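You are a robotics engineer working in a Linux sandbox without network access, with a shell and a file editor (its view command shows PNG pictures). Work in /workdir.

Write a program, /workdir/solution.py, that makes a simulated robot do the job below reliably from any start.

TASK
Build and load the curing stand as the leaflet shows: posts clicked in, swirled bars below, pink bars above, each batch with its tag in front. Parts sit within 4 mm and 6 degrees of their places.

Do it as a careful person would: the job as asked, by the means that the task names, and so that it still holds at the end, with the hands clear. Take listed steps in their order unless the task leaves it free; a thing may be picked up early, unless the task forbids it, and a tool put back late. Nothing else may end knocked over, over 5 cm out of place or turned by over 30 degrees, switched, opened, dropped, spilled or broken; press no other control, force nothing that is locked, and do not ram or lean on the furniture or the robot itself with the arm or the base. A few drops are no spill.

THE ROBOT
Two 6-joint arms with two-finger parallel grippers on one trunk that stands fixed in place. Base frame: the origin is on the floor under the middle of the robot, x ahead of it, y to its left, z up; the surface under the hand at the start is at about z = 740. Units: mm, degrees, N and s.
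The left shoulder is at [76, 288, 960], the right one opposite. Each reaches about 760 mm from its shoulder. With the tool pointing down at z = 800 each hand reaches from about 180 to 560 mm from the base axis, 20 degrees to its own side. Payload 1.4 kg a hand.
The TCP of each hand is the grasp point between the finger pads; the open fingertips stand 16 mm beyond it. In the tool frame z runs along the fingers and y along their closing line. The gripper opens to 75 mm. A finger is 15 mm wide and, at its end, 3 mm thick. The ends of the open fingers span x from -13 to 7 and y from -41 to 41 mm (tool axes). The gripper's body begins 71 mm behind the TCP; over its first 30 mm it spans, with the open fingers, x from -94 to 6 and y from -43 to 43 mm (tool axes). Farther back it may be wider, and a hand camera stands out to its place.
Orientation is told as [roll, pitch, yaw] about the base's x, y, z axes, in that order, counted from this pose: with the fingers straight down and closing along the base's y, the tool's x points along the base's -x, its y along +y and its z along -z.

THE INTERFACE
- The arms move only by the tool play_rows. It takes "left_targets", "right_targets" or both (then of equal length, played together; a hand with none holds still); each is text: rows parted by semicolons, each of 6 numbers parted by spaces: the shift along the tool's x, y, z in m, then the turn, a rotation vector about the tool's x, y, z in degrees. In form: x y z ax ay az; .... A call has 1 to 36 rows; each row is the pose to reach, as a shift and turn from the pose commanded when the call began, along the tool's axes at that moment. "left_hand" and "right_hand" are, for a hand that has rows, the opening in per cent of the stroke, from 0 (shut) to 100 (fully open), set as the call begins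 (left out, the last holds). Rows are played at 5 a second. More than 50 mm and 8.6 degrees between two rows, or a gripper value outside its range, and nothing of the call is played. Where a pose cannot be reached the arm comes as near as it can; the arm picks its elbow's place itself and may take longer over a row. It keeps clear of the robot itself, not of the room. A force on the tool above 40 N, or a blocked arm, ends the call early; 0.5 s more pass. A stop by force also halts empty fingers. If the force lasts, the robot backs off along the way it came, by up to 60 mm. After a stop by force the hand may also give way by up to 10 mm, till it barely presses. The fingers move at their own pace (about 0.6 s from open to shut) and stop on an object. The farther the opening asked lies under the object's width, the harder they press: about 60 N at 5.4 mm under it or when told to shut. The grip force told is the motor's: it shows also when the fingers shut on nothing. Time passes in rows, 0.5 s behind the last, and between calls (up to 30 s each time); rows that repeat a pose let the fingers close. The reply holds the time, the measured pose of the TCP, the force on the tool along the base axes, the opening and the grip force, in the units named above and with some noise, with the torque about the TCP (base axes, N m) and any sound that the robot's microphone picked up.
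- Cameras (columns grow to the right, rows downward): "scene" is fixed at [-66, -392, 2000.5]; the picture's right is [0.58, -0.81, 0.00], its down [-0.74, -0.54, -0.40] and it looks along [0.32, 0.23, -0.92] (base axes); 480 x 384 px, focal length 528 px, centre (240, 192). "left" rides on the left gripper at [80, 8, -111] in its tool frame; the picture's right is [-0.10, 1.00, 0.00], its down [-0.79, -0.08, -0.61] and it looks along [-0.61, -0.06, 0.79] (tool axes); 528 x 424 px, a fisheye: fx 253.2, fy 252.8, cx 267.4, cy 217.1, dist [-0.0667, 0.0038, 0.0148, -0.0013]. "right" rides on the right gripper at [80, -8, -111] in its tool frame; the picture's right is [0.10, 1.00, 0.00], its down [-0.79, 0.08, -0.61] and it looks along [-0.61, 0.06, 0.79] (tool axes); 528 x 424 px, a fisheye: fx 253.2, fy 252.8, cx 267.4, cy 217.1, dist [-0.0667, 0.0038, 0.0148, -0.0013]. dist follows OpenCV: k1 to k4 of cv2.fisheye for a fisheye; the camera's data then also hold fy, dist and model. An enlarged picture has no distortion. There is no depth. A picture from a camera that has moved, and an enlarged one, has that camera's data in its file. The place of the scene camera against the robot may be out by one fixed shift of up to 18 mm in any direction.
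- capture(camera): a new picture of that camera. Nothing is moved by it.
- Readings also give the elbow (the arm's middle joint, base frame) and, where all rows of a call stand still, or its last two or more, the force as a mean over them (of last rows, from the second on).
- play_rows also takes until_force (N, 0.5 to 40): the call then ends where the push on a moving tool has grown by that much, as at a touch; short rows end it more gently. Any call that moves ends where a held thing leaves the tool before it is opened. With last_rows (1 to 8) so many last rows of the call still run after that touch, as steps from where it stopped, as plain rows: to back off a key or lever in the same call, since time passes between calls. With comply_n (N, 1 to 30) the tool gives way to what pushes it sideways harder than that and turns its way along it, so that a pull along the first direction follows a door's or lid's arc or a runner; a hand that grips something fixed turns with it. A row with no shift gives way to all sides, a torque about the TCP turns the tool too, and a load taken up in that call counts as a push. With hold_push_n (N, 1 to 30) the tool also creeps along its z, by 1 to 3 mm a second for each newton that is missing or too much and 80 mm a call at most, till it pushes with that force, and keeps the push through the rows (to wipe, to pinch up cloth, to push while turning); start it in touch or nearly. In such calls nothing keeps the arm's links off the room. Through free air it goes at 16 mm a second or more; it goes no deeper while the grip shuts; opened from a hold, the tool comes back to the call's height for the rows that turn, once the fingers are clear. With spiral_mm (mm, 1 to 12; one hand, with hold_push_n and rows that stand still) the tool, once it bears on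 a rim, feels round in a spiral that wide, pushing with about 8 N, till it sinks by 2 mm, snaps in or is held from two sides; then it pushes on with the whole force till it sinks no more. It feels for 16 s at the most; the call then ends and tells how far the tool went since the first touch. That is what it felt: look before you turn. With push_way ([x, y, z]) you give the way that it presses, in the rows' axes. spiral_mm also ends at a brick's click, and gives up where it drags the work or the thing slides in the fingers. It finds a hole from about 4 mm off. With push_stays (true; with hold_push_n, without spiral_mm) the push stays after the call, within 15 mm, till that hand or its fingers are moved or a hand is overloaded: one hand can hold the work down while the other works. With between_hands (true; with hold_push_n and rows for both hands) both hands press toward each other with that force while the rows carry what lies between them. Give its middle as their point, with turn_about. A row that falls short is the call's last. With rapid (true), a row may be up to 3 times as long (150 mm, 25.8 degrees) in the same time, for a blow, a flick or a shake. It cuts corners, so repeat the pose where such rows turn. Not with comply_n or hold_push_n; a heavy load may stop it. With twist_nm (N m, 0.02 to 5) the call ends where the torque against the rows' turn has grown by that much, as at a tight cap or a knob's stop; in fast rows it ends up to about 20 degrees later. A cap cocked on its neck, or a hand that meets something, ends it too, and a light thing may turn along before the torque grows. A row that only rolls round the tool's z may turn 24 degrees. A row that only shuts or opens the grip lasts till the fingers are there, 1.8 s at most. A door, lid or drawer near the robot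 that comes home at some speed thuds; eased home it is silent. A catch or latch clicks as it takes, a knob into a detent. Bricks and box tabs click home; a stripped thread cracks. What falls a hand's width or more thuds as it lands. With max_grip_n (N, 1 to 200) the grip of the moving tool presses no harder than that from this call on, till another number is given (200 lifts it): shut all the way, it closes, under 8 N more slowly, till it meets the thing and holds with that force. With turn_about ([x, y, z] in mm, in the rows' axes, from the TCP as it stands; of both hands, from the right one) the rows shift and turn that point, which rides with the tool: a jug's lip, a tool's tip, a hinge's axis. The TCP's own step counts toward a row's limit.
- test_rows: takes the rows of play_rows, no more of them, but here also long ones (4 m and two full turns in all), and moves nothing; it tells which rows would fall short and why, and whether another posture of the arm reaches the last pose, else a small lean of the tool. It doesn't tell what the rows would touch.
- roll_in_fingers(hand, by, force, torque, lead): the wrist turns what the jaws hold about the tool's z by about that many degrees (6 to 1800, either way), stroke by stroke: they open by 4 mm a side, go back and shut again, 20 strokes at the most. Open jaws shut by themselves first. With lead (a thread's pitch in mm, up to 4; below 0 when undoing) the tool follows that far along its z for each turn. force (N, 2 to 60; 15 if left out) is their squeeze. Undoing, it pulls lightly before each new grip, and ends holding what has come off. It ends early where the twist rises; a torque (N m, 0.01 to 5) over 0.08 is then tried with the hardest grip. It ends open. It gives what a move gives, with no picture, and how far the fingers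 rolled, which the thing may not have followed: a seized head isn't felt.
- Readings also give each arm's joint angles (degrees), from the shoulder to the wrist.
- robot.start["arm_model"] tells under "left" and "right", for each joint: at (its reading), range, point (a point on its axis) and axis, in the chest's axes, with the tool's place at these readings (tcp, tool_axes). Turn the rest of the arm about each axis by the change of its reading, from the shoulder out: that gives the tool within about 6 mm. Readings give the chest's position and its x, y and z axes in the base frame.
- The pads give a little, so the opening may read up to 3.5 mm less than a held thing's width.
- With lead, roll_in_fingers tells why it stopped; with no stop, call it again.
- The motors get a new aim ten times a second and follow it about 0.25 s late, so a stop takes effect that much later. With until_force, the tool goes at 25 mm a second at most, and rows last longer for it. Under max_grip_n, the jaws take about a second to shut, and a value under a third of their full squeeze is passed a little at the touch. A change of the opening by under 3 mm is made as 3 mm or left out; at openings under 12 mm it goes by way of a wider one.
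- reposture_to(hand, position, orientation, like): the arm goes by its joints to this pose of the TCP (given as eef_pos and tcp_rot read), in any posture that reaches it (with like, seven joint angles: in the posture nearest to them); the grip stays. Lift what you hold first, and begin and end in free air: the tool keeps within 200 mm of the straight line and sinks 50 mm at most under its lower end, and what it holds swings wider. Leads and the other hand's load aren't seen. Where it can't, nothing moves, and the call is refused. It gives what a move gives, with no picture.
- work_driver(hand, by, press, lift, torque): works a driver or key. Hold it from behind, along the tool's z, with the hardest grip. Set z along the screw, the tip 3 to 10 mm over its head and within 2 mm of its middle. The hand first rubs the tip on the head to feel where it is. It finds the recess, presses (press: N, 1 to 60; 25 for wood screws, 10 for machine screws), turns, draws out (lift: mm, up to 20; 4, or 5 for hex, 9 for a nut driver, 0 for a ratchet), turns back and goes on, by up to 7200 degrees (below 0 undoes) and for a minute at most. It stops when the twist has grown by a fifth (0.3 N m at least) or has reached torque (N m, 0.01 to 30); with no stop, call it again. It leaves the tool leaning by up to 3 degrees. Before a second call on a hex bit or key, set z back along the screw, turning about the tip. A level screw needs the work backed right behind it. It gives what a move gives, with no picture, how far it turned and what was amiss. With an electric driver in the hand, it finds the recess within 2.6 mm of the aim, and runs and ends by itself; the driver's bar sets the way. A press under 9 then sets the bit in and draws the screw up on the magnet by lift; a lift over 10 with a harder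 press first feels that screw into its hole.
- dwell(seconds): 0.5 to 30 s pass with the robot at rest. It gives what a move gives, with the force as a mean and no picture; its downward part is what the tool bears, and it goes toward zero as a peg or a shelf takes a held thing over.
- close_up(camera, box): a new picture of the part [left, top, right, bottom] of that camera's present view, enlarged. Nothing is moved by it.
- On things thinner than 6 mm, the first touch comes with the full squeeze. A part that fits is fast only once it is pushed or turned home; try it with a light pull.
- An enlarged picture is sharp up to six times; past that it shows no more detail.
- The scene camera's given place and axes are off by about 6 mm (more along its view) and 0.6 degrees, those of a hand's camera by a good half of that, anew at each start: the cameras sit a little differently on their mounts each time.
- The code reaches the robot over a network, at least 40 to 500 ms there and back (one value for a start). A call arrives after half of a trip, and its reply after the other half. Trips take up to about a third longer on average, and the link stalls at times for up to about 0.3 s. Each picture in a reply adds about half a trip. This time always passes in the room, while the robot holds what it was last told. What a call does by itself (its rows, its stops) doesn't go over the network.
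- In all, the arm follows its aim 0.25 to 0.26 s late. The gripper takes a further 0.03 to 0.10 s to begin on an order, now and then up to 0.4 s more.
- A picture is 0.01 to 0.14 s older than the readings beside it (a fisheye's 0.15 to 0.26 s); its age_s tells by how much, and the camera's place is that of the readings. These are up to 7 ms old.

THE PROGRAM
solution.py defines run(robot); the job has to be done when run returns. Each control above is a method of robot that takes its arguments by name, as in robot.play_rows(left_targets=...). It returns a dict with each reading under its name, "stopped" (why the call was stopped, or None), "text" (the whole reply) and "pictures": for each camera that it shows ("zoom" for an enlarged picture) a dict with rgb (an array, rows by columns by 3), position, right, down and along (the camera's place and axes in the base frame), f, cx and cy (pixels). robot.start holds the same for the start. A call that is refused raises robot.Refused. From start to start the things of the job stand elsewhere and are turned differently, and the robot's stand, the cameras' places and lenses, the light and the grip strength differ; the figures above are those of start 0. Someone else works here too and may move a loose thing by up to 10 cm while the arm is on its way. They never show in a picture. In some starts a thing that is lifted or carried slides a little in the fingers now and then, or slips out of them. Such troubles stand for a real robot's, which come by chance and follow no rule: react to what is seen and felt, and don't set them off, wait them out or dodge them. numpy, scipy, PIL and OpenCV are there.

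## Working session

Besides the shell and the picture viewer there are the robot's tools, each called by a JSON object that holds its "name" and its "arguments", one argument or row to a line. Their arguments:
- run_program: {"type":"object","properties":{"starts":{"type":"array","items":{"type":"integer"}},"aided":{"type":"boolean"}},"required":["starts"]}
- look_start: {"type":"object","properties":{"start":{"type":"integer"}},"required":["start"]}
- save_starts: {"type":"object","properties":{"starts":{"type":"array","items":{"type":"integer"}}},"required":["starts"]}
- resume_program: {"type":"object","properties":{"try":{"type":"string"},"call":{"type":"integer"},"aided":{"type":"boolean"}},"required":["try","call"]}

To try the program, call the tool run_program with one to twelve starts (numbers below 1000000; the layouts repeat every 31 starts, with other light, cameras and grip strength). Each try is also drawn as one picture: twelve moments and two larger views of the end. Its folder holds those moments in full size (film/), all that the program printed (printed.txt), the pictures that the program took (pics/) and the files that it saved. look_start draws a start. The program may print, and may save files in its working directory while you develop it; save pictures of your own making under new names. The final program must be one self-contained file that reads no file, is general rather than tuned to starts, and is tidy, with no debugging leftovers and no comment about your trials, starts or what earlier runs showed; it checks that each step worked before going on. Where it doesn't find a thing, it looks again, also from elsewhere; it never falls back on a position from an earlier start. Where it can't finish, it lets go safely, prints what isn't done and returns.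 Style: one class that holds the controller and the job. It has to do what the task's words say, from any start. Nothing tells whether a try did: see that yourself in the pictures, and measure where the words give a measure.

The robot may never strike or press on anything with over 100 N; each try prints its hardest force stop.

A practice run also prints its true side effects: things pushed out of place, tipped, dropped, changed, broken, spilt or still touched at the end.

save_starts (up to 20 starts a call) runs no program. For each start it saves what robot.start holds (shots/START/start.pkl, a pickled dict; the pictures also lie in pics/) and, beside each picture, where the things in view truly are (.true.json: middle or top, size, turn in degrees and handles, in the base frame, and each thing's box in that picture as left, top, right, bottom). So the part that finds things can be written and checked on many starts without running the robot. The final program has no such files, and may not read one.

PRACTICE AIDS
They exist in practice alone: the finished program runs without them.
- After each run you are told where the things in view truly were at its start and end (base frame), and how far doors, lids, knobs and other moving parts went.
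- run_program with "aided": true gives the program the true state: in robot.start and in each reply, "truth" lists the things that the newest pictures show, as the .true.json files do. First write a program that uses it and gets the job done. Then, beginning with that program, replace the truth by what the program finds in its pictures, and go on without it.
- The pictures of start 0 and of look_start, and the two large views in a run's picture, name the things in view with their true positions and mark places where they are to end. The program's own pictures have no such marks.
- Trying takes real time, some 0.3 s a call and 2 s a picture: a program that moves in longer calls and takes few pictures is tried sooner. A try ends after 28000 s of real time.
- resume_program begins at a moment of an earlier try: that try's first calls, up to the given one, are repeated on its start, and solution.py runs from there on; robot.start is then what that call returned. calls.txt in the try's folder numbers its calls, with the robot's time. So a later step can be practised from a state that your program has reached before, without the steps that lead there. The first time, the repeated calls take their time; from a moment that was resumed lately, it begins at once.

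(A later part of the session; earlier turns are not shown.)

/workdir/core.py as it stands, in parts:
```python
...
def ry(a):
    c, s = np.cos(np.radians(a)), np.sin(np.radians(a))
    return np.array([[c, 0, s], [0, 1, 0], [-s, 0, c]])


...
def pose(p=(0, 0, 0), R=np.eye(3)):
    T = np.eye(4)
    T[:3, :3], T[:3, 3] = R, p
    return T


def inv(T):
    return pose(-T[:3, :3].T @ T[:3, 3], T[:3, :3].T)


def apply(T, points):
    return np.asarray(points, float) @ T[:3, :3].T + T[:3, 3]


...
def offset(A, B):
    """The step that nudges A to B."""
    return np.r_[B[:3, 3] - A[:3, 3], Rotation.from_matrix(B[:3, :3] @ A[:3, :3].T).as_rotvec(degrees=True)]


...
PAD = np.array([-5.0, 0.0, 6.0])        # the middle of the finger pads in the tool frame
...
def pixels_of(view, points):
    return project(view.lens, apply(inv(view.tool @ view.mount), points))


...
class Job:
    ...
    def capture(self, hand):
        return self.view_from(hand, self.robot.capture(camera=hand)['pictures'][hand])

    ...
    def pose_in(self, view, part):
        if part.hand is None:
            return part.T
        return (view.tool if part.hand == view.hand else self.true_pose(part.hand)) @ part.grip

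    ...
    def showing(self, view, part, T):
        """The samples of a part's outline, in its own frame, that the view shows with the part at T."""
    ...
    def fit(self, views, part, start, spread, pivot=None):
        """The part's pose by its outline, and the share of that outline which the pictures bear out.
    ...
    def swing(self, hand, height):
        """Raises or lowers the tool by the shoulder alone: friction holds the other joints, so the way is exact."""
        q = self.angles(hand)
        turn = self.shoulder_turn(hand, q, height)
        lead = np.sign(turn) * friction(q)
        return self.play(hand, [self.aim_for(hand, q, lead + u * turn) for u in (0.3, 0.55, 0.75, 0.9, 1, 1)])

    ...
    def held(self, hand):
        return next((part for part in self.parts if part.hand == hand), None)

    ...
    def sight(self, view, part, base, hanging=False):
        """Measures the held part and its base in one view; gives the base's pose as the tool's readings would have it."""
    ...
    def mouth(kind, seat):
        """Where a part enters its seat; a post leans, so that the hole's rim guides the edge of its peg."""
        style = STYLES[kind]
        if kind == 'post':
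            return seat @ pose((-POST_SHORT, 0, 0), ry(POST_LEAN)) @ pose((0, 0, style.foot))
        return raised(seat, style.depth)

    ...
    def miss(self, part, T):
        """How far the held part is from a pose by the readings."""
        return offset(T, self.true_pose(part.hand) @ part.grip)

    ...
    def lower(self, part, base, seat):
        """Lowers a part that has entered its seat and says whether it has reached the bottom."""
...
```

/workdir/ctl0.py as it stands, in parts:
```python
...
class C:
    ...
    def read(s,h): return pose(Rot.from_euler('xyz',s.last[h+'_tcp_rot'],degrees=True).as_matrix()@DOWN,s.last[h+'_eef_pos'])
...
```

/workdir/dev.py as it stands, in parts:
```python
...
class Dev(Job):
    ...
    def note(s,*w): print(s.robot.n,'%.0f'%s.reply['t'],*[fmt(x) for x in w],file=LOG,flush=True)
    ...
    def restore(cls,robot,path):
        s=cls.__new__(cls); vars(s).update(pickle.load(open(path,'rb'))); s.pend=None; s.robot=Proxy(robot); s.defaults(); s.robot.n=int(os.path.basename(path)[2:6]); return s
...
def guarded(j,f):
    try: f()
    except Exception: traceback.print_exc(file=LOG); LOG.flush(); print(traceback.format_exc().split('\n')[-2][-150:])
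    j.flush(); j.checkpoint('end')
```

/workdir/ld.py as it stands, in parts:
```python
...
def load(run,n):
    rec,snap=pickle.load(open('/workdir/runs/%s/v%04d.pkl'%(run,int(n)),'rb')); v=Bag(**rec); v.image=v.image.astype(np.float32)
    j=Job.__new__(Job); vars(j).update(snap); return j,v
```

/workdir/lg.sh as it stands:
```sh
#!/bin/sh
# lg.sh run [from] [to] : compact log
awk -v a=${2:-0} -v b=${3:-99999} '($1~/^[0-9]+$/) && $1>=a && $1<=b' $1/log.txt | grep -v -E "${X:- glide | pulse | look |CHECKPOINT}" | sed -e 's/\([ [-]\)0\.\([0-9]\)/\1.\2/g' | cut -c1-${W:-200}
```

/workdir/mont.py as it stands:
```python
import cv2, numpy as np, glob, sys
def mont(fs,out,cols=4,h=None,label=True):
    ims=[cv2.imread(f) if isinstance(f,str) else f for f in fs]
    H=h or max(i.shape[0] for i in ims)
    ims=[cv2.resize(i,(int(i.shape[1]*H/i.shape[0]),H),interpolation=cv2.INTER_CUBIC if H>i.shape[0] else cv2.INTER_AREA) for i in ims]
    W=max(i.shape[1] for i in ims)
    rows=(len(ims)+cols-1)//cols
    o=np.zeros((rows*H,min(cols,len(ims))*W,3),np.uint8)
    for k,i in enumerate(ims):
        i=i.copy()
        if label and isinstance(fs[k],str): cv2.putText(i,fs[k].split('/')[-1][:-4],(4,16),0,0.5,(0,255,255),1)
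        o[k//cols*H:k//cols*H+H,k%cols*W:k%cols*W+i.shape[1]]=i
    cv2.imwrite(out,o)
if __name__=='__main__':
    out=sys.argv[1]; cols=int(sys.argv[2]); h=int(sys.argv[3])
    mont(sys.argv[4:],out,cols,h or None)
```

```bash
cd /workdir && X=" pulse |CHECKPOINT| trim " sh lg.sh runs/049_start142 320 336 | cut -c1-190; ls runs/049_start142/z03[0-6]*; python3 mont.py v/m.jpg 3 420 runs/049_start142/z0320.png runs/049_start142/z0330.png runs/049_start142/z0333.png runs/049_start133/o0618.jpg runs/049_start133/o0620.jpg runs/049_start133/o0622.jpg
```

```text
320 591 close [-.01 -.28 .06 -.09 -.04 .02] [-.21 .06 .15] .54
320 591 miss [.20 .09 1.63 .05 .20 -.16]
322 596 slid 1.00 [-1.88 -.77 -1.80] [.34 -.34 -.30]
323 598 slid 1.50 [-1.88 -.77 -1.80] [.71 -.38 -.30]
324 600 slid 2.00 [-1.88 -.77 -1.80] [1.06 -.63 -.30]
325 602 slid 2.50 [-1.88 -.77 -1.80] [1.78 -.71 -.30]
326 604 slid 3.00 [-1.88 -.77 -1.80] [13.8 -.90 -1.49]
328 613 glide left [-.61 .20 -5.7 .42 .58 -.00] q [-25.6 36.0 93.2 26.6 -.60 3.1] [.09 -.96 .24 -.04 -.20 -.00] [-1.00 -1.00 1.00 -1.00 1.00 .00]
329 613 grip post [-.18 -.17 .07 -.19 .18 .00] .87
330 613 close [-.11 -.19 .00 -.13 .08 .00] [-1.31 -.89 -.30] .59
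330 613 in [8.2 -6.6 -1.22 .11 .82 .01] seen [9.1 -5.6 -.75 .21 .95 .17] [8.0 -3.1 1.00]
331 616 glide left [-1.15 .52 -1.28 -.01 .22 .06] q [-25.7 35.2 91.0 30.4 -.46 3.1] [.02 -.02 -.20 -.04 .04 -.10] [.00 -1.00 -1.00 1.00 .00 .00]
332 616 look left [476.4 82.8 847.6] jump [.88 .92 -.07 .12 .19 -.01] b0.98 r0.98
332 616 grip post [-.19 .28 -.14 .07 .23 -.00] .69
333 616 close [-.36 .69 -.38 .40 .36 -.01] [.03 .08 -.09] .52
333 616 miss [-6.0 3.7 .41 5.5 11.1 -.08]
334 621 glide left [-.10 .61 .05 .26 .11 .08] q [-25.6 49.3 63.9 56.0 -.42 3.0] [-.04 -.09 .19 -.24 -.12 .04] [.00 1.00 -1.00 1.00 1.00 -1.00]
335 621 look left [486.9 77.2 850.9] jump [-.46 -.92 .22 -.16 .03 -.08] b0.99 g1.00 r0.92
335 621 grip post [-.43 -.26 .47 .04 .31 .03] .77
336 621 close [-.21 -.03 -.07 .04 .12 .00] [-.26 .14 .24] .51
336 621 miss [3.6 -.64 -6.5 -.16 -.44 -.00]
runs/049_start142/z0305.png
runs/049_start142/z0313.png
runs/049_start142/z0317.png
runs/049_start142/z0320.png
runs/049_start142/z0330.png
runs/049_start142/z0333.png
runs/049_start142/z0336.png
runs/049_start142/z0352.png
runs/049_start142/z0362.png
runs/049_start142/z0365.png
runs/049_start142/z0368.png
```

View /workdir/v/m.jpg

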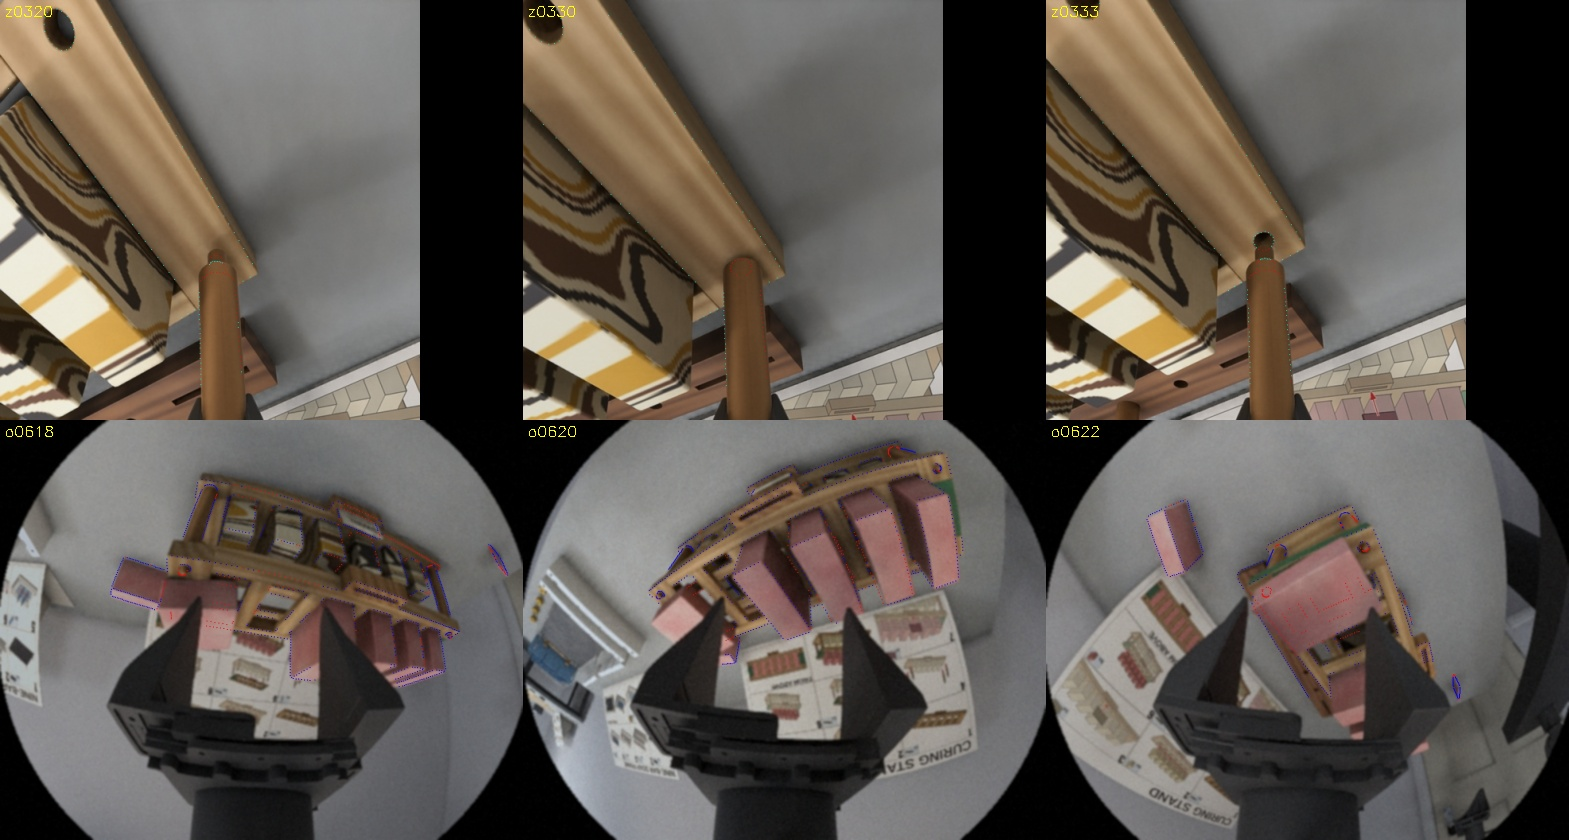

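```bash
cd /workdir && cat zc.py; python3 zc.py 70 4 049_start142:320,330,362,379,424,606
```

```text
"""zc.py HALF SCALE run:n,n ... -> v/m.jpg : crops of zoom pictures round the held part's foot, with overlay dots"""
import sys,pickle; sys.path.insert(0,'/workdir')
import numpy as np,cv2,core
from core import *
half,sc=int(sys.argv[1]),float(sys.argv[2]); tiles=[]
for a in sys.argv[3:]:
    run,ns=a.split(':')
    for n in ns.split(','):
        rec,snap=pickle.load(open('runs/%s/v%04d.pkl'%(run,int(n)),'rb')); v=Bag(**rec); v.image=v.image.astype(np.float32)
        j=Job.__new__(Job); vars(j).update(snap); part=j.held(v.hand); T=rec['partT']
        base=j.bottom if part.kind!='rose tag' else j.green
        u=pixels_of(v,apply(T,(0,0,-STYLES[part.kind].foot+3))); x0,y0=(u-half).astype(int)
        im=cv2.warpAffine(rec['image'][:,:,::-1].copy(),np.float32([[sc,0,-x0*sc+(sc-1)/2],[0,sc,-y0*sc+(sc-1)/2]]),(int(2*half*sc),)*2,flags=cv2.INTER_CUBIC)
        raw=im.copy()
        for p,X,c in ((part,T,(255,255,0)),(base,rec['under'],(0,255,0))):
            rows=j.showing(v,p,X)
            for q in pixels_of(v,apply(X,rows[:,:3])):
                x,y=((q-(x0,y0)+.5)*sc).astype(int)
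                if 0<x<len(im)-1 and 0<y<len(im)-1: im[y-1:y+1,x-1:x+1]=c
        cv2.putText(im,n,(4,16),0,.5,(0,255,255),1); tiles.append(im)
c=max(1,1500//len(tiles[0])); c=min(c,len(tiles))
while len(tiles)%c: tiles.append(0*tiles[0])
cv2.imwrite('v/m.jpg',np.vstack([np.hstack(tiles[i:i+c]) for i in range(0,len(tiles),c)]),[1,92])
```

View /workdir/v/m.jpg

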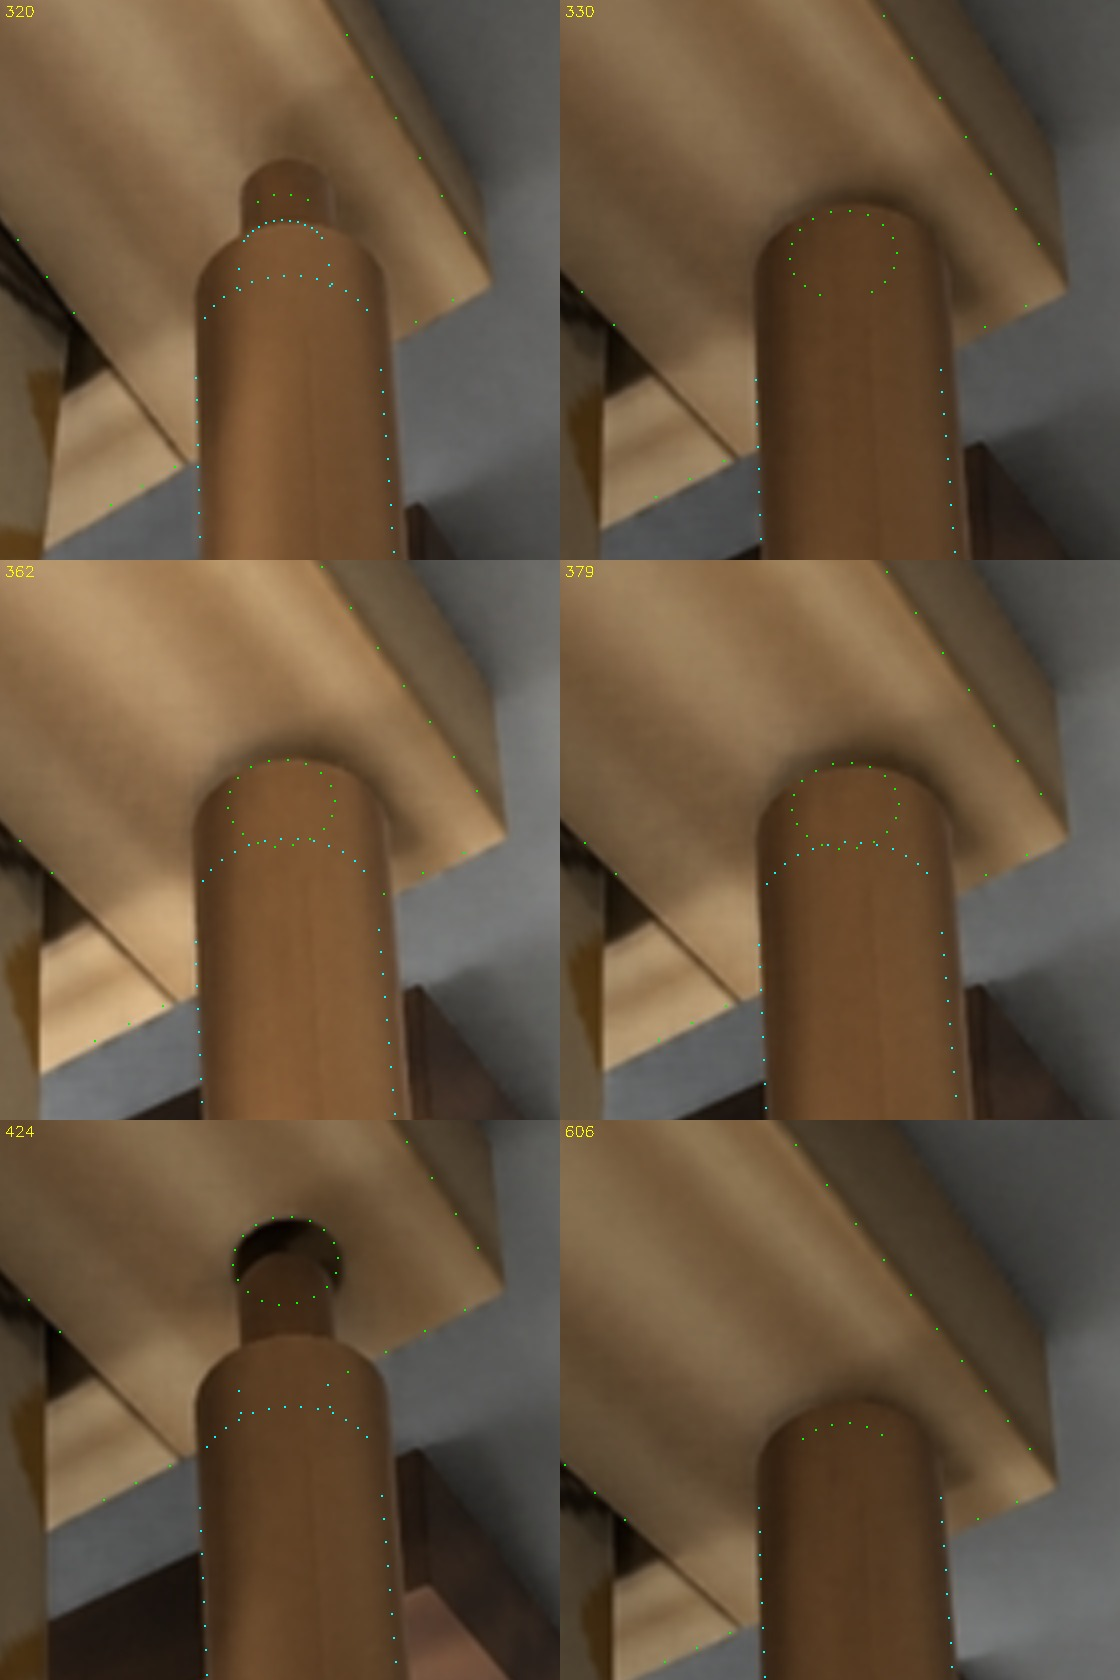

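```bash
cd /workdir && cat ld.py fb.py; cat > tpost.py <<'EOF'
from ld import *
import glob,collections
np.set_printoptions(precision=2,suppress=True,linewidth=200)
for run in sys.argv[1:]:
    L=open('runs/%s/log.txt'%run).read().split('\n'); kind=None; out=[]
    for l in L:
        w=l.split()
        if len(w)>3 and w[2]=='plan': kind=w[3]; out.append([]) if kind=='post' else None
        if len(w)>3 and w[2]=='close' and kind=='post': out[-1].append(float(w[-1]))
    print(run,' | '.join(' '.join('%d'%(100*x) for x in o[:7]) for o in out))
EOF
python3 tpost.py $(cd runs; ls -d 049_* 045_*)
```

```text
import sys,pickle; sys.path.insert(0,'/workdir')
import numpy as np,cv2,core
from core import *
np.set_printoptions(precision=2,suppress=True,linewidth=200)
def load(run,n):
    rec,snap=pickle.load(open('/workdir/runs/%s/v%04d.pkl'%(run,int(n)),'rb')); v=Bag(**rec); v.image=v.image.astype(np.float32)
    j=Job.__new__(Job); vars(j).update(snap); return j,v
import sys,pickle,time; sys.path.insert(0,'/workdir')
from ld import *
def ck(p):
    j=Job.__new__(Job); vars(j).update(pickle.load(open('/workdir/runs/'+p+'.pkl','rb'))); [vars(p).setdefault('failed',[]) for p in j.parts]; return j
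if __name__=='__main__':
  for p,kind in (('039_start99/ck0664_trouble','pink bar'),('039_start95/ck0164_swirled_bar','swirled bar')):
    j=ck(p); log=[]; j.note=lambda *w: log.append(w)
    bar=[b for b in j.of_kind(kind) if not b.done][0]; T0=bar.T.copy(); print(p,T0[:3,3],heading(T0))
    for h in SIDE: print(h,offset(j.read_pose(h,pose(T0[:3,3],DOWN)),pose(T0[:3,3],DOWN)))
    for yaw in (-110,-90,-70):
        out=[]
        for x in (173,177,181,186):
            j.set_at(bar,j.table,pose((x,*T0[1:3,3]),rz(yaw))); t=time.time()
            pl=j.next_bar(j.green if kind=='pink bar' else j.bottom,kind)
            w=log[-1] if pl else None
            out.append('%d:'%x+('%s t%.0f l%d %s o%d s%.1f'%(w[3][0],w[8],w[10],w[12].round(),w[14],w[16]) if pl else 'NONE')+' (%.0fs)'%(time.time()-t))
        print(yaw,' | '.join(out),flush=True)
045_start16 90 92 91 92 93 86 | 93 94 93 89 | 79 79 81 85 | 80 81 85 90
045_start41 
045_start42 95 91 96 96 90 | 88 85 92 89 87 98 | 88 87 87 76 | 86 78 77 84
045_start43 90 83 95 92 92 | 93 92 92 94 98 | 90 70 79 77 92 | 92 90 72
045_start44 97 96 94 96 96 89 | 96 97 94 92 88 | 75 84 87 | 77 76 90
045_start45 96 88 95 87 | 91 88 91 | 86 87 82 | 91 92 92 90 99
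045_start46 83 80 78 95 | 89 90 92 97 | 86 85 79 97 | 88 84 72
045_start47 85 83 87 90 84 | 95 97 93 88 90 | 77 81 79 79 | 94 89 93
045_start48 
045_start49 89 77 78 80 84 | 90 92 91 100 | 77 67 81 | 84 88 86 71
045_start50 90 77 92 96 | 89 94 92 98 | 90 91 90 92 91 91 96 |  | 92 85 69
045_start79 92 88 96 95 93 90 | 96 92 91 | 81 83 82 72 | 95 89 95
049_start133 87 81 80 90 | 80 86 84 97 | 89 86 89 91 | 87 79 71 71
049_start134 
049_start136 
049_start137 96 94 87 | 94 93 94 94 93 92 94 | 78 75 81 | 84 88 90
049_start138 92 94 93 96 89 | 88 88 89 98 | 80 83 82 84 | 94 93 91 82
049_start139 
049_start140 92 89 87 85 | 92 91 96 85 | 84 84 88 | 85 81 90
049_start142 49 56 52 54 59 52 51 | 92 95 93 92 97 | 76 88 83 86 | 96 92 92 71
049_start41 95 88 97 91 | 93 94 95 93 100 | 75 72 84 | 85 84 91 60
049_start42 96 95 97 | 87 94 99 | 77 81 77 73 | 81 81 78 82 78 79 84
049_start48 98 94 96 95 92 96 90 | 80 91 86 82 | 84 83 87 | 75 67 75 83
049_start79 99 94 93 97 | 96 94 94 94 91 | 88 80 85 | 94 90 88 93
```

```bash
cd /workdir && cat > tp2.py <<'EOF'
from ld import *
run=sys.argv[1]
for n in sys.argv[2:]:
    j,v=load(run,n); p=j.held(v.hand); T0=v.partT; pad=apply(v.tool,PAD)
    print(n,'grip now',offset(inv(j.task.grasp),inv(v.tool)@T0))
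    R=T0[:3,:3]
    for name,st in [('x%d'%x,T0@pose((x,0,0))) for x in (-8,-4,0,4,8)]+[('z%d'%z,T0@pose((0,0,z))) for z in (-8,-4,4,8)]+[('p%d'%a,T0@pose((0,0,68))@pose(R=ry(a))@pose((0,0,-68))) for a in (-8,-4,4,8)]:
        T,s=j.fit([v],p,st,(1.5,0.3,1.5,0.3,1.5,0.01),pad)
        print('  ',name,offset(np.eye(4),inv(T0)@T),'%.2f'%s)
EOF
python3 tp2.py 049_start142 305 320; X=" pulse |CHECKPOINT| trim " sh lg.sh runs/049_start142 284 306 | cut -c1-150
```

```text
305 grip now [ 1.08 -0.56  2.15 -0.16 -0.25  0.09]
   x-8 [-7.62  1.    2.62  0.41  1.34 -0.  ] 0.98
   x-4 [-7.05  0.96  1.95  0.46  2.   -0.  ] 0.97
   x0 [-6.16  0.89  0.91  0.48  2.66  0.  ] 0.97
   x4 [ 1.12 -0.23 -0.46 -0.01  1.11 -0.  ] 0.50
   x8 [ 2.28 -0.46 -1.52 -0.15  2.6  -0.  ] 0.50
   z-8 [-2.43  0.61 -3.56  0.34  1.77 -0.  ] 0.92
   z-4 [-4.64  0.78 -0.89  0.44  2.38  0.  ] 0.96
   z4 [-3.9   0.57  5.17  0.27  1.22 -0.  ] 0.66
   z8 [-5.85  0.75  7.57  0.37  2.26 -0.  ] 0.68
   p-8 [ 1.07  0.07 -1.15 -0.06 -3.98 -0.01] 0.52
   p-4 [-0.38  0.24  0.68  0.11 -2.12  0.  ] 0.56
   p4 [-6.3   0.9   1.08  0.48  3.43 -0.02] 0.98
   p8 [-9.45  0.99  1.24  0.5   7.53 -0.03] 0.80
320 grip now [ 0.69 -0.78  2.56 -0.17 -0.68  0.1 ]
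   x-8 [-7.85  1.    2.5   0.27  1.66 -0.  ] 0.94
   x-4 [-7.25  0.95  1.8   0.33  2.3   0.  ] 0.94
   x0 [-6.42  0.88  0.82  0.38  2.89 -0.  ] 0.93
   x4 [ 0.79 -0.15 -0.62  0.    1.27 -0.  ] 0.54
   x8 [ 2.   -0.36 -1.73 -0.07  2.72 -0.  ] 0.53
   z-8 [-2.72  0.55 -3.69  0.33  2.    0.  ] 0.87
   z-4 [-4.94  0.76 -0.97  0.34  2.62  0.  ] 0.93
   z4 [-4.19  0.66  5.04  0.3   1.36 -0.  ] 0.67
   z8 [-6.17  0.84  7.56  0.34  2.61 -0.  ] 0.70
   p-8 [ 4.29 -0.33 -0.82 -0.24 -5.38 -0.02] 0.40
   p-4 [-0.47  0.27  0.31  0.08 -1.78  0.  ] 0.54
   p4 [-6.62  0.89  1.06  0.42  3.63 -0.01] 0.93
   p8 [-6.82  0.9   1.31  0.41  4.52 -0.03] 0.94
284 530 look right [325.0 147.5 807.0] jump [-.99 -.08 -1.04 .05 .01 .06] b1.00 g1.00
284 530 result rose tag [-.10 .19 1.80 .30 .73 .90] 1.00
284 530 plan post 6 left turn -32.94 -27.28 tilt 29.00 lean 0 at [.00 .00 68.0] open 40 spare 8 [7.8 6.8] J3 48.25
286 541 glide right [1.25 -1.00 -2.15 .64 .39 .17] q [-21.4 8.9 97.1 73.6 .89 24.2] [.33 -.93 .45 -.15 -.41 -.49] [-1.00 -1.00 1.00 1.00 -1.00 -1.00]
288 551 glide left [-2.28 -1.03 1.19 .12 -.10 .05] q [-32.1 54.5 48.2 51.9 -.67 2.95] [.26 .46 -.55 .15 -.27 -.25] [-1.00 1.00 1.00 -1.00 1.00 1.00]
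289 551 look left [521.8 -15.3 890.5] jump [.64 .97 2.31 -.18 .03 .09] b1.00 r0.99
289 551 follow post 6 [-.09 -.68 .02 .01 -.01 -.00] .68
289 551 follow post 6 [.01 -.68 .06 .07 -.05 -.00] .70
294 557 look left [521.4 -16.9 883.9] jump [-1.54 -.64 -.64 .09 .15 -.14] b1.00 r0.98
294 557 follow post 6 [2.09 -.98 .09 .00 .02 .00] .74
294 557 follow post 6 [3.4 -2.04 .69 .04 .12 .00] .79
294 557 poise [-5.6 1.31 -3.8 -.43 .64 -.41]
296 559 look left [526.0 -18.1 889.3] jump [.28 .17 .22 .03 -.03 .09] b1.00 r0.98
296 559 follow post 6 [1.52 -1.64 .14 .01 .04 .00] .77
296 559 follow post 6 [-3.4 2.14 -.25 -.03 -.06 .00] .69
296 559 poise [-2.70 1.69 1.45 -.35 -.51 -.09]
299 562 look left [527.4 -19.2 886.4] jump [-.03 .19 -.09 .07 .02 .02] b1.00 r0.98
299 562 follow post 6 [-.12 -.05 .09 -.01 .03 .00] .73
299 562 follow post 6 [-1.01 .52 .78 .00 .19 .00] .72
299 562 poise [-1.26 .64 -1.52 -.13 -.25 -.07]
300 566 glide left [1.03 -1.32 -.39 .00 .01 -.10] q [-32.3 57.9 55.6 40.9 -.62 2.89] [.10 -.56 1.00 -.51 -.02 -.01] [.00 1.00 1.00 -1.00 .00 .00]
300 566 at grasp [-.27 -.73 -.40 -.12 -.25 -.17]
301 569 closed 14.30 60.40
302 571 glide left [.78 .87 -2.54 .13 .19 .13] q [-32.3 57.9 50.9 46.0 -.64 2.94] [-.17 -.43 .27 -.03 .06 .04] [1.00 -1.00 -1.00 1.00 .00 .00]
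303 576 glide left [2.26 1.15 -.61 .26 -.28 .32] q [-25.7 49.0 65.1 55.0 -.55 3.1] [-.18 -.24 .26 .10 -.35 -.03] [1.00 1.00 1.00 -1.00 1.00 1.00]
304 576 look left [487.4 76.6 848.2] jump [-.55 -1.45 1.29 -.36 -.23 -.26] b0.98 g1.00 r0.91
304 576 grip post [-.66 .02 -3.1 .11 -.22 -.05] .72
305 576 close [.36 -.49 .25 -.19 -.32 .00] [-.12 .21 .34] .49
305 576 miss [-1.06 .71 -3.2 .08 1.04 .01]
```

```bash
cd /workdir && cat > crop.py <<'EOF'
"""crop.py HALF SCALE KINDNUMBER run:n,n : crops of wide views round a part"""
from ld import *
half,sc,num=int(sys.argv[1]),float(sys.argv[2]),int(sys.argv[3]); tiles=[]
for a in sys.argv[4:]:
    run,ns=a.split(':')
    for n in ns.split(','):
        j,v=load(run,n); p=j.parts[num]; T=j.pose_in(v,p)
        u=pixels_of(v,apply(T,(0,0,40 if p.kind=='post' else 0))); x0,y0=(u-half).astype(int)
        im=cv2.warpAffine(v.image[:,:,::-1].astype(np.uint8).copy(),np.float32([[sc,0,-x0*sc+(sc-1)/2],[0,sc,-y0*sc+(sc-1)/2]]),(int(2*half*sc),)*2,flags=cv2.INTER_CUBIC)
        rows=j.showing(v,p,T)
        for q in pixels_of(v,apply(T,rows[:,:3])):
            x,y=((q-(x0,y0)+.5)*sc).astype(int)
            if 0<x<len(im)-1 and 0<y<len(im)-1: im[y-1:y+1,x-1:x+1]=(255,255,0)
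        cv2.putText(im,n,(4,16),0,.5,(0,255,255),1); tiles.append(im)
c=max(1,1600//len(tiles[0])); c=min(c,len(tiles))
while len(tiles)%c: tiles.append(0*tiles[0])
cv2.imwrite('v/m.jpg',np.vstack([np.hstack(tiles[i:i+c]) for i in range(0,len(tiles),c)]),[1,92])
EOF
python3 crop.py 100 2.5 6 049_start142:289,294,299; grep -h "follow post" runs/049_*/log.txt | awk '{print $NF}' | sort | uniq -c | tr '\n' ' '
```

```text
      1 0.67       2 0.68       2 0.69       2 0.70       5 0.71       1 0.72       1 0.73       3 0.74       4 0.75       3 0.76       5 0.77       2 0.78       2 0.79       6 0.80       8 0.81       6 0.82       3 0.83       4 0.84       6 0.85       5 0.86       5 0.87       3 0.88       5 0.89       2 0.90       4 0.91       3 0.92       2 0.94       1 0.95       1 0.98 
```

View /workdir/v/m.jpg

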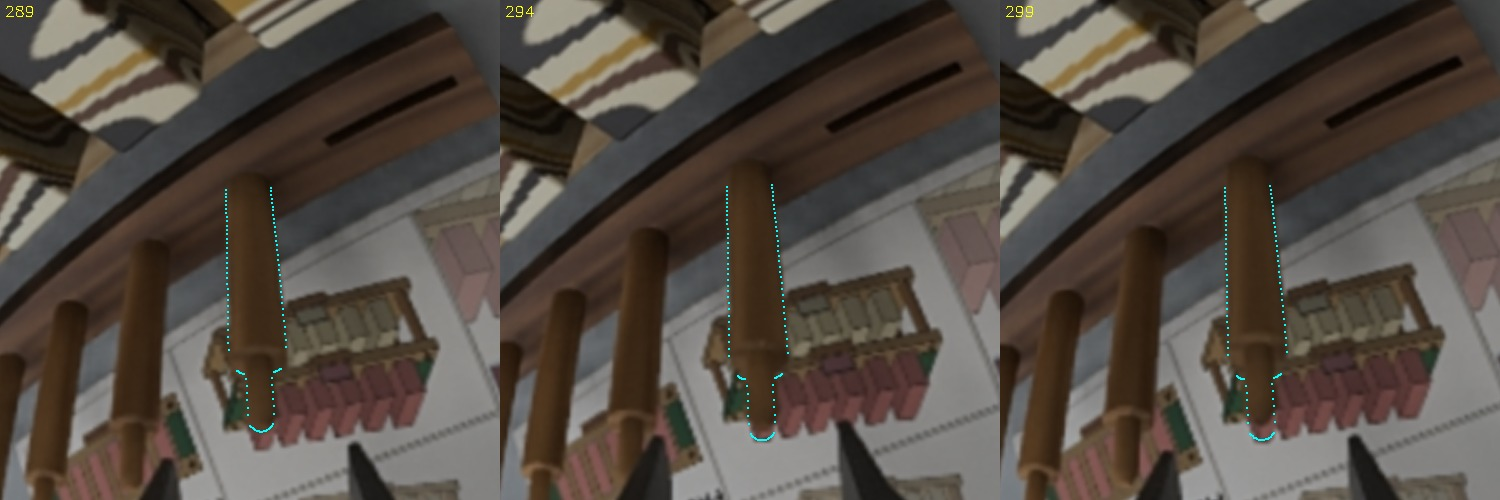

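```bash
cd /workdir && cat > tp3.py <<'EOF'
import glob,re,numpy as np
np.set_printoptions(precision=2,suppress=True,linewidth=200)
rows=[]
for f in sorted(glob.glob('runs/04[259]_*/log.txt')):
    tot={}
    L=open(f).read().split('\n')
    by={}
    for l in L:
        m=re.match(r'(\d+) \d+ follow post (\d+) \[(.*?)\] (\S+)',l)
        if m: by.setdefault((int(m[2]),int(m[1])),[]).append((float(m[4]),np.array(m[3].split(),float)))
    for (p,n),fs in by.items():
        k=max(range(len(fs)),key=lambda k:fs[k][0]-0.04*k); tot.setdefault(p,[]).append(fs[k][1][:3])
    for p,t in tot.items(): rows.append(np.r_[np.sum(t,0),len(t)]); 
    for p,t in tot.items():
        if np.linalg.norm(np.sum(t,0))>2.2: print(f,p,np.array(t).round(1).tolist())
rows=np.array(rows); print(len(rows),rows.mean(0),rows.std(0),np.percentile(np.linalg.norm(rows[:,:2],axis=1),[50,80,90,95,99]))
EOF
python3 tp3.py
```

```text
runs/042_start15/log.txt 6 [[1.3, -2.2, 0.0]]
runs/042_start16/log.txt 4 [[1.2, 2.3, 0.0]]
runs/042_start17/log.txt 6 [[1.2, -2.9, 0.0]]
runs/045_start16/log.txt 4 [[1.3, 1.8, 0.0]]
runs/045_start50/log.txt 6 [[0.6, -2.1, 0.0]]
runs/049_start133/log.txt 6 [[1.2, -3.4, 0.1]]
runs/049_start142/log.txt 6 [[-0.1, -0.7, 0.0], [3.4, -2.0, 0.7], [1.5, -1.6, 0.1], [-0.1, -0.0, 0.1]]
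runs/049_start41/log.txt 6 [[0.5, -1.6, -0.0], [0.7, -0.3, 0.0]]
112 [ 0.68 -0.32 -0.    1.38] [0.6  1.18 0.1  0.75] [1.22 1.77 2.02 2.22 3.55]
```

```bash
cd /workdir && ls runs/049_start133 | grep -v -E "^(o|z|v|ck)[0-9]" ; for f in $(grep -l "slipped out" runs/0[2-4]*/log.txt); do echo "== $f"; grep -E "slipped out|refound|GIVEUP" $f | cut -c1-110 | head -6; done; ls runs | wc -l
```

```text
calls.txt
film
film.png
log.txt
pics
printed.txt
solution.py
== runs/030_start5/log.txt
483 1107 TROUBLE the post slipped out
    raise Trouble('the %s slipped out' % part.kind, part)
core.Trouble: the post slipped out
== runs/031_start34/log.txt
193 319 TROUBLE the swirled bar slipped out
== runs/036_start66/log.txt
116 219 TROUBLE the swirled bar slipped out
123 237 refound swirled bar 0.95 [-5.3 -5.5 -74.8 -1.26 15.0 -0.37]
605 1026 refound pink bar 0.99 [70.2 8.8 -0.11 0.38 -0.15 15.5]
647 1112 refound rose tag 0.91 [-38.1 -20.3 -0.23 0.58 -0.02 -9.6]
== runs/039_start101/log.txt
519 902 TROUBLE the pink bar slipped out
526 918 refound pink bar 1.00 [22.1 -10.0 -152.6 3.5 14.0 -0.17]
== runs/039_start99/log.txt
62 163 TROUBLE the swirled bar slipped out
69 184 refound swirled bar 0.91 [3.3 4.0 -71.7 -0.11 0.53 1.40]
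== runs/042_start16/log.txt
536 1036 TROUBLE the pink bar slipped out
543 1057 refound pink bar 0 None
545 1071 refound pink bar 0 None
547 1087 refound pink bar 0 None
684 1372 GIVEUP no arm reaches
== runs/042_start18/log.txt
196 400 TROUBLE the swirl tag slipped out
203 421 refound swirl tag 0 None
205 428 refound swirl tag 0 None
207 434 refound swirl tag 0 None
207 434 GIVEUP the swirl tag was not found again
== runs/044_start43/log.txt
144 290 TROUBLE the swirled bar slipped out
151 310 refound swirled bar 0.89 [8.5 6.4 -86.2 0.41 2.40 -1.20]
== runs/044_start45/log.txt
41 106 TROUBLE the swirled bar slipped out
48 124 refound swirled bar 0.31 [-101.9 91.7 -97.9 7.3 5.8 25.2]
50 137 refound swirled bar 0.34 [-98.5 92.3 -99.5 4.3 2.67 26.0]
52 151 refound swirled bar 0.26 [-101.0 90.8 -95.3 8.1 5.8 23.8]
70 198 GIVEUP a swirled bar was not found
== runs/049_start133/log.txt
186 420 TROUBLE the swirled bar slipped out
194 447 refound swirled bar 0.87 [12.3 24.4 -104.0 1.06 10.6 0.68]
615 1373 TROUBLE the pink bar slipped out
622 1395 refound pink bar 0.09 [27.1 -188.1 -155.7 5.6 -8.2 -90.1]
624 1409 refound pink bar 0.06 [27.1 -188.1 -155.7 5.6 -8.2 -90.2]
626 1421 refound pink bar 0.05 [27.1 -188.1 -155.8 5.6 -8.2 -90.1]
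155
```

```bash
cd /workdir && grep -n "plan swirl tag" runs/049_start136/log.txt runs/049_start79/log.txt | cut -c1-150; X=" glide | pulse | look |CHECKPOINT| trim " sh lg.sh runs/049_start136 $(grep "plan swirl tag" runs/049_start136/log.txt | head -1 | cut -d' ' -f1) 330 | cut -c1-140 | head -70
```

```text
runs/049_start136/log.txt:318:211 372 plan swirl tag 19 left turn 0 0 tilt 20.00 lean -6 at [0.00 0.00 13.0] open 60 spare 8 [3.7 3.0] J3 71.71
runs/049_start79/log.txt:367:244 528 plan swirl tag 19 left turn 0 0 tilt 20.00 lean -6 at [0.00 0.00 13.0] open 60 spare 8 [3.8 3.0] J3 64.69
211 372 result swirled bar [-.92 .00 -.41 .31 .08 .28] .93
211 372 plan swirl tag 19 left turn 0 0 tilt 20.00 lean -6 at [.00 .00 13.0] open 60 spare 8 [3.7 3.0] J3 71.71
213 378 follow swirl tag 19 [.00 -.04 .04 -.02 .19 -.48] .88
216 380 follow swirl tag 19 [.05 -.27 .07 .01 .34 -.67] .87
216 380 poise [-.81 -.33 -.88 .18 -.42 .50]
219 386 at grasp [.57 .04 -.07 -.04 -.11 .25]
220 388 closed 50.40 13.10
223 397 grip swirl tag [-.03 .53 -1.45 1.09 .19 -.00] .93
224 397 close [-.13 .21 .64 .84 .54 -.49] [.04 .29 .07] .94
224 397 miss [-.96 -3.0 -2.30 -2.26 -.32 .39]
232 406 grip swirl tag [.18 -.11 -.44 -.75 -.73 .07] .93
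233 406 close [-.05 .20 .45 .59 .17 -.26] [.22 .35 .09] .94
233 406 miss [.78 1.76 -.27 .25 .39 .37]
238 412 grip swirl tag [-.07 -.12 -.19 -.32 .30 .04] .98
239 412 close [.06 .12 .19 .43 -.23 -.12] [.15 .21 .06] .95
239 412 miss [-.04 .21 -.29 -.20 .53 .15]
241 414 grip swirl tag [-.34 .01 -.08 .41 1.42 -.01] .99
242 414 close [.04 .07 .04 .00 -.19 .07] [-.09 .36 -.79] .96
242 414 in [-.30 .14 -1.75 .85 .86 -.13] seen [-.16 -.15 -.86 .72 .94 -.12] [-3.7 4.5 4.3]
244 416 grip swirl tag [.26 -.13 -.33 -.58 -1.17 .08] .97
245 416 close [.13 .18 .16 .35 -.56 -.01] [.11 .05 .27] .98
245 416 miss [1.01 -.28 2.19 -.63 .74 .03]
256 429 grip swirl tag [-.11 -.25 -.23 -.51 .49 .08] .98
257 429 close [.13 .18 .21 .41 -.53 -.07] [.08 .19 -.07] .98
257 429 miss [.00 .05 .70 .63 -.44 .00]
259 432 grip swirl tag [-.19 -.35 .86 -1.47 .87 .07] .87
260 432 close [.03 .18 -.00 -.22 -.17 .24] [-.44 .41 -1.52] .99
260 432 in [.01 .23 -1.69 -2.23 1.30 .32] seen [.42 -.18 -.23 -2.30 1.24 .36] [-6.6 8.1 3.3]
262 434 grip swirl tag [.19 -.09 -.13 -.64 -.94 .14] .99
263 434 close [.11 .11 .13 .27 -.51 -.02] [.19 .18 .21] 1.00
263 434 miss [-.81 .44 .54 2.54 .21 -.38]
271 443 grip swirl tag [-.10 -.08 -.12 -.23 .47 .02] .89
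272 443 close [.08 .07 .10 .22 -.38 -.06] [.07 .08 -.01] 1.00
272 443 miss [-.88 -.17 -3.0 .53 .12 .01]
274 444 grip swirl tag [-.04 -.05 -.14 -.35 .19 .04] .89
275 444 close [.07 .13 .15 .24 -.31 -.03] [.04 .06 .02] 1.00
275 444 miss [-.90 -.17 -1.45 .50 .12 .03]
293 465 grip swirl tag [-.15 -.13 -.20 -.35 .71 .00] .92
294 465 close [.13 .13 .16 .29 -.58 -.04] [.13 .26 .07] .99
294 465 miss [.45 .57 .22 .56 -.41 .18]
298 470 grip swirl tag [-.11 -.14 -.19 -.40 .52 .06] .95
299 470 close [.13 .14 .23 .33 -.60 -.07] [.29 .24 -.06] 1.00
299 470 miss [.46 .55 .08 .63 -.31 .17]
306 477 grip swirl tag [.00 -.06 -.27 -.55 -.02 .06] .90
307 477 close [-.00 .10 .25 .41 .01 -.17] [.15 .10 .00] 1.00
307 477 miss [-.41 .01 -.13 .63 -.10 .20]
313 484 grip swirl tag [-.09 -.07 -.44 -.94 .41 .10] .89
314 484 close [-.08 .12 .42 .71 .44 -.48] [-.39 .30 -1.12] 1.00
314 484 in [-.63 -.17 -1.30 -.87 1.19 -.63] seen [-.22 -.42 -.14 -.97 1.23 -.61] [-5.7 7.5 4.3]
316 487 grip swirl tag [.28 -.29 -.26 -.46 -1.36 .11] .93
317 487 close [-.03 -.00 .67 .29 .14 -.11] [.47 -.07 .25] 1.00
317 487 miss [1.41 .18 3.4 .72 -.19 .72]
329 501 grip swirl tag [-.08 .03 -.53 -.01 .42 .09] .90
330 501 close [.03 .22 .20 .17 -.17 .07] [.02 .13 -.02] 1.00
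330 501 miss [-1.47 -.49 .23 -.08 -.05 -.23]
```

```bash
cd /workdir && cat > ttag.py <<'EOF'
import glob,re,sys,numpy as np
np.set_printoptions(precision=2,suppress=True,linewidth=200)
for f in sorted(sum([glob.glob('runs/%s*/log.txt'%a) for a in sys.argv[1:]],[])):
    kind=None; out=[]
    for l in open(f):
        w=l.split()
        if len(w)>4 and w[2]=='plan':
            kind=w[3]+w[4]
            if 'tag' in kind: out.append([kind[0]+w[6][0]+'%d'%float(w[11])])
        m=re.match(r'\d+ \d+ in \[(.*?)\] seen \[(.*?)\]',l)
        if m and 'tag' in kind:
            s=np.array(m[2].split(),float); out[-1].append('IN' if s[2]<-3 else '%.1f'%s[2])
    print(f[5:-8],' | '.join(' '.join(o[:14])+(' ..%d'%(len(o)-1) if len(o)>14 else '') for o in out if len(o)>1))
EOF
python3 ttag.py 039 042 044 045 049
```

```text
039_start100 sl20 -2.0 IN | rl20 IN
039_start101 sl20 IN | rr20 IN
039_start102 sl40 -2.3 1.7 -2.5 2.2 IN | rr20 -0.9 -0.9 IN
039_start93 sr20 2.6 1.4 IN | rr20 IN
039_start94 sl20 -3.0 | rr20 IN
039_start95 
039_start96 sl25 IN | rr20 IN
039_start97 sl20 IN | rr20 IN
039_start98 sl20 -2.5 IN | rl20 -0.8 IN
039_start99 sl20 IN | rr20 -0.7 IN
042_start10 sl20 -1.8 -2.6 IN 1.2 -0.4 -1.1 0.2 1.4 -0.6 -1.1 1.3 1.6 1.0 ..98 | rl20 0.3 IN
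042_start11 sl20 -0.6 -0.8 IN | rr20 -1.0 -1.0 IN
042_start12 sl20 -1.4 IN | rl20 0.2 IN
042_start13 sl20 -0.6 -0.7 IN | rr20 IN
042_start14 sl20 -0.2 -0.2 IN
042_start15 sl35 -0.2 -0.2 IN | rl25 IN
042_start16 sl20 IN
042_start17 sl20 -0.5 IN
042_start18 
042_start19 sl25 IN | rl25 IN
044_start16 
044_start41 
044_start42 
044_start43 
044_start44 
044_start45 
044_start46 
044_start47 
044_start48 
044_start49 
044_start50 
044_start79 
045_start16 sl20 IN | rr20 -1.2 IN
045_start41 
045_start42 sl20 1.4 IN | rr20 -1.0 -1.0 IN
045_start43 sl20 IN | rl20 IN
045_start44 sl20 -0.7 IN | rr20 1.2 -2.2 2.8 1.1 IN
045_start45 sl20 IN | rr20 IN
045_start46 sl35 IN | rl25 -0.4 -0.3 -0.5 -0.5 -0.1 -0.1 -0.9 -1.2 -0.0 -0.3 1.1 1.1 1.0 ..19
045_start47 sl20 0.8 0.8 IN | rr20 IN
045_start48 
045_start49 sl20 -1.3 IN | rl20 IN
045_start50 sl25 -0.7 -2.8 IN | rl25 -2.8 IN
045_start79 sl20 IN
049_start133 sl32 IN
049_start134 
049_start136 sl20 -0.9 -0.2 -0.1 1.2 -0.6 0.8 -0.9 0.9 -0.6 0.8 -0.7 -0.4 1.1 ..96
049_start137 sl20 IN | rr20 IN
049_start138 sl20 IN | rr20 -2.1 IN
049_start139 
049_start140 sl20 IN | rr20 IN
049_start142 sl20 IN | rl20 -2.3 IN
049_start41 sl20 -1.3 0.5 -0.3 0.7 -0.4 -1.2 1.3 -2.7 IN | rl20 IN
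049_start42 sl20 IN | rr20 IN
049_start48 sl20 -0.8 IN | rr20 IN
049_start79 sl20 -2.1 2.3 0.0 0.7 -0.4 0.8 -0.5 -0.6 0.3 -0.4 0.4 -0.4 0.5 ..33 | rr20 IN
```

```bash
cd /workdir && python3 zc.py 130 2 049_start136:239,242,260,314 && cp v/m.jpg v/m1.jpg
```

```text
(no output)
```

View /workdir/v/m.jpg

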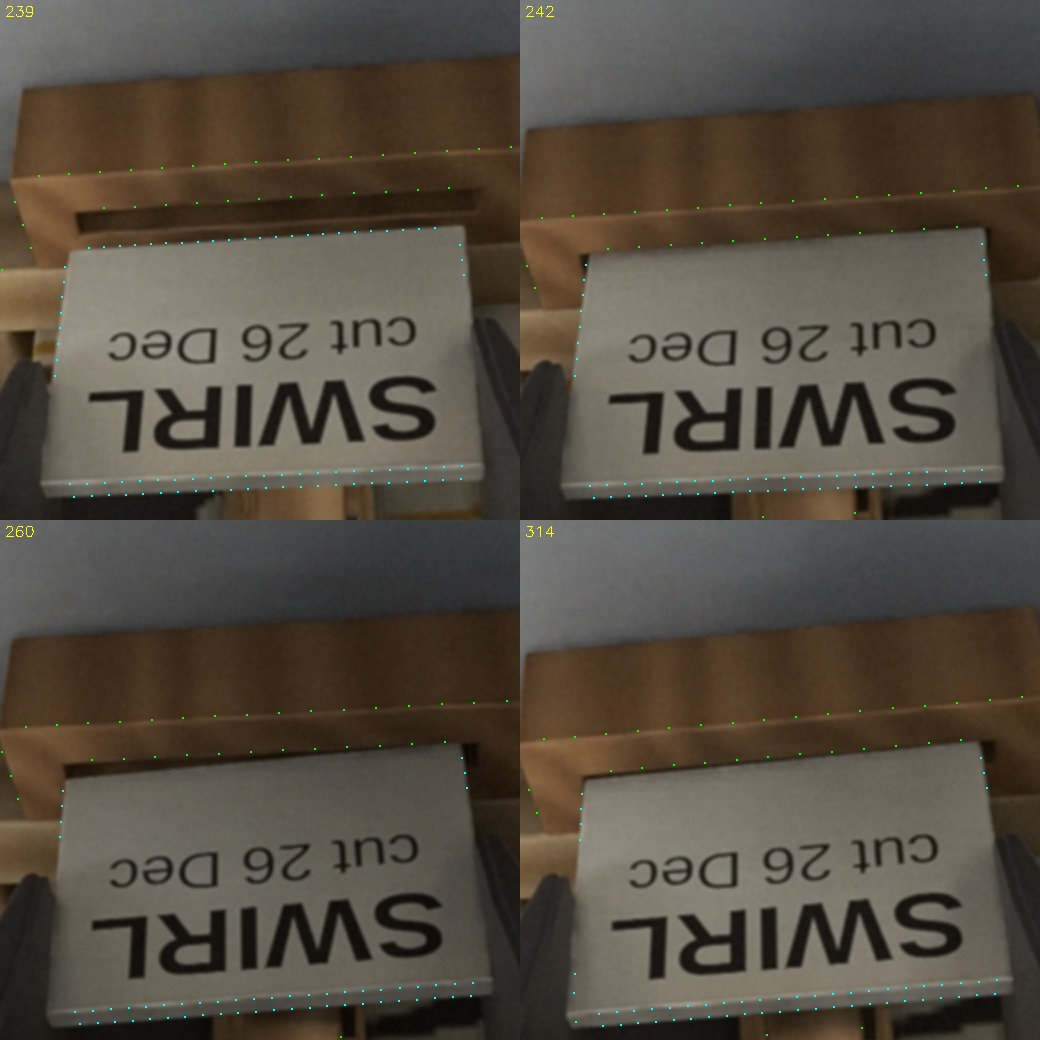

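```bash
cd /workdir && cat > mkx.py <<'EOF'
import pickle,sys
run,n=sys.argv[1],int(sys.argv[2])
sys.path.insert(0,'/workdir'); import core
rec,snap=pickle.load(open('runs/%s/v%04d.pkl'%(run,n),'rb')); pickle.dump(snap,open('runs/%s/ck%04d_x.pkl'%(run,n),'wb'))
EOF
python3 mkx.py 049_start136 239
cat > solution.py <<'EOF'
import sys; sys.path.insert(0,'/workdir')
from dev import *
def run(robot):
    j=Dev.restore(robot,'/workdir/runs/049_start136/ck0239_x.pkl')
    def tr():
        T=j.robot.truth or []
        T=T if isinstance(T,list) else T.get('things',T)
        j.note('TRUTH',str([t for t in T if 'swirl tag' in str(t).lower() or 'bottom' in str(t).lower()])[:900])
    def go():
        part=j.task.part; hand=part.hand; base=j.bottom; mouth=j.mouth(part.kind,j.task.seat)
        def see():
            view=j.capture(hand); tr(); under=j.sight(view,part,base)
            j.note('in',j.miss(part,base.T@mouth),'seen',j.miss(part,under@mouth),j.reply[hand+'_wrist_force'])
        see()
        for h in (-3,-2,-2,-3,-4,-4,-4):
            j.swing(hand,h); see()
    guarded(j,go)
EOF
```

```text
(no output)
```

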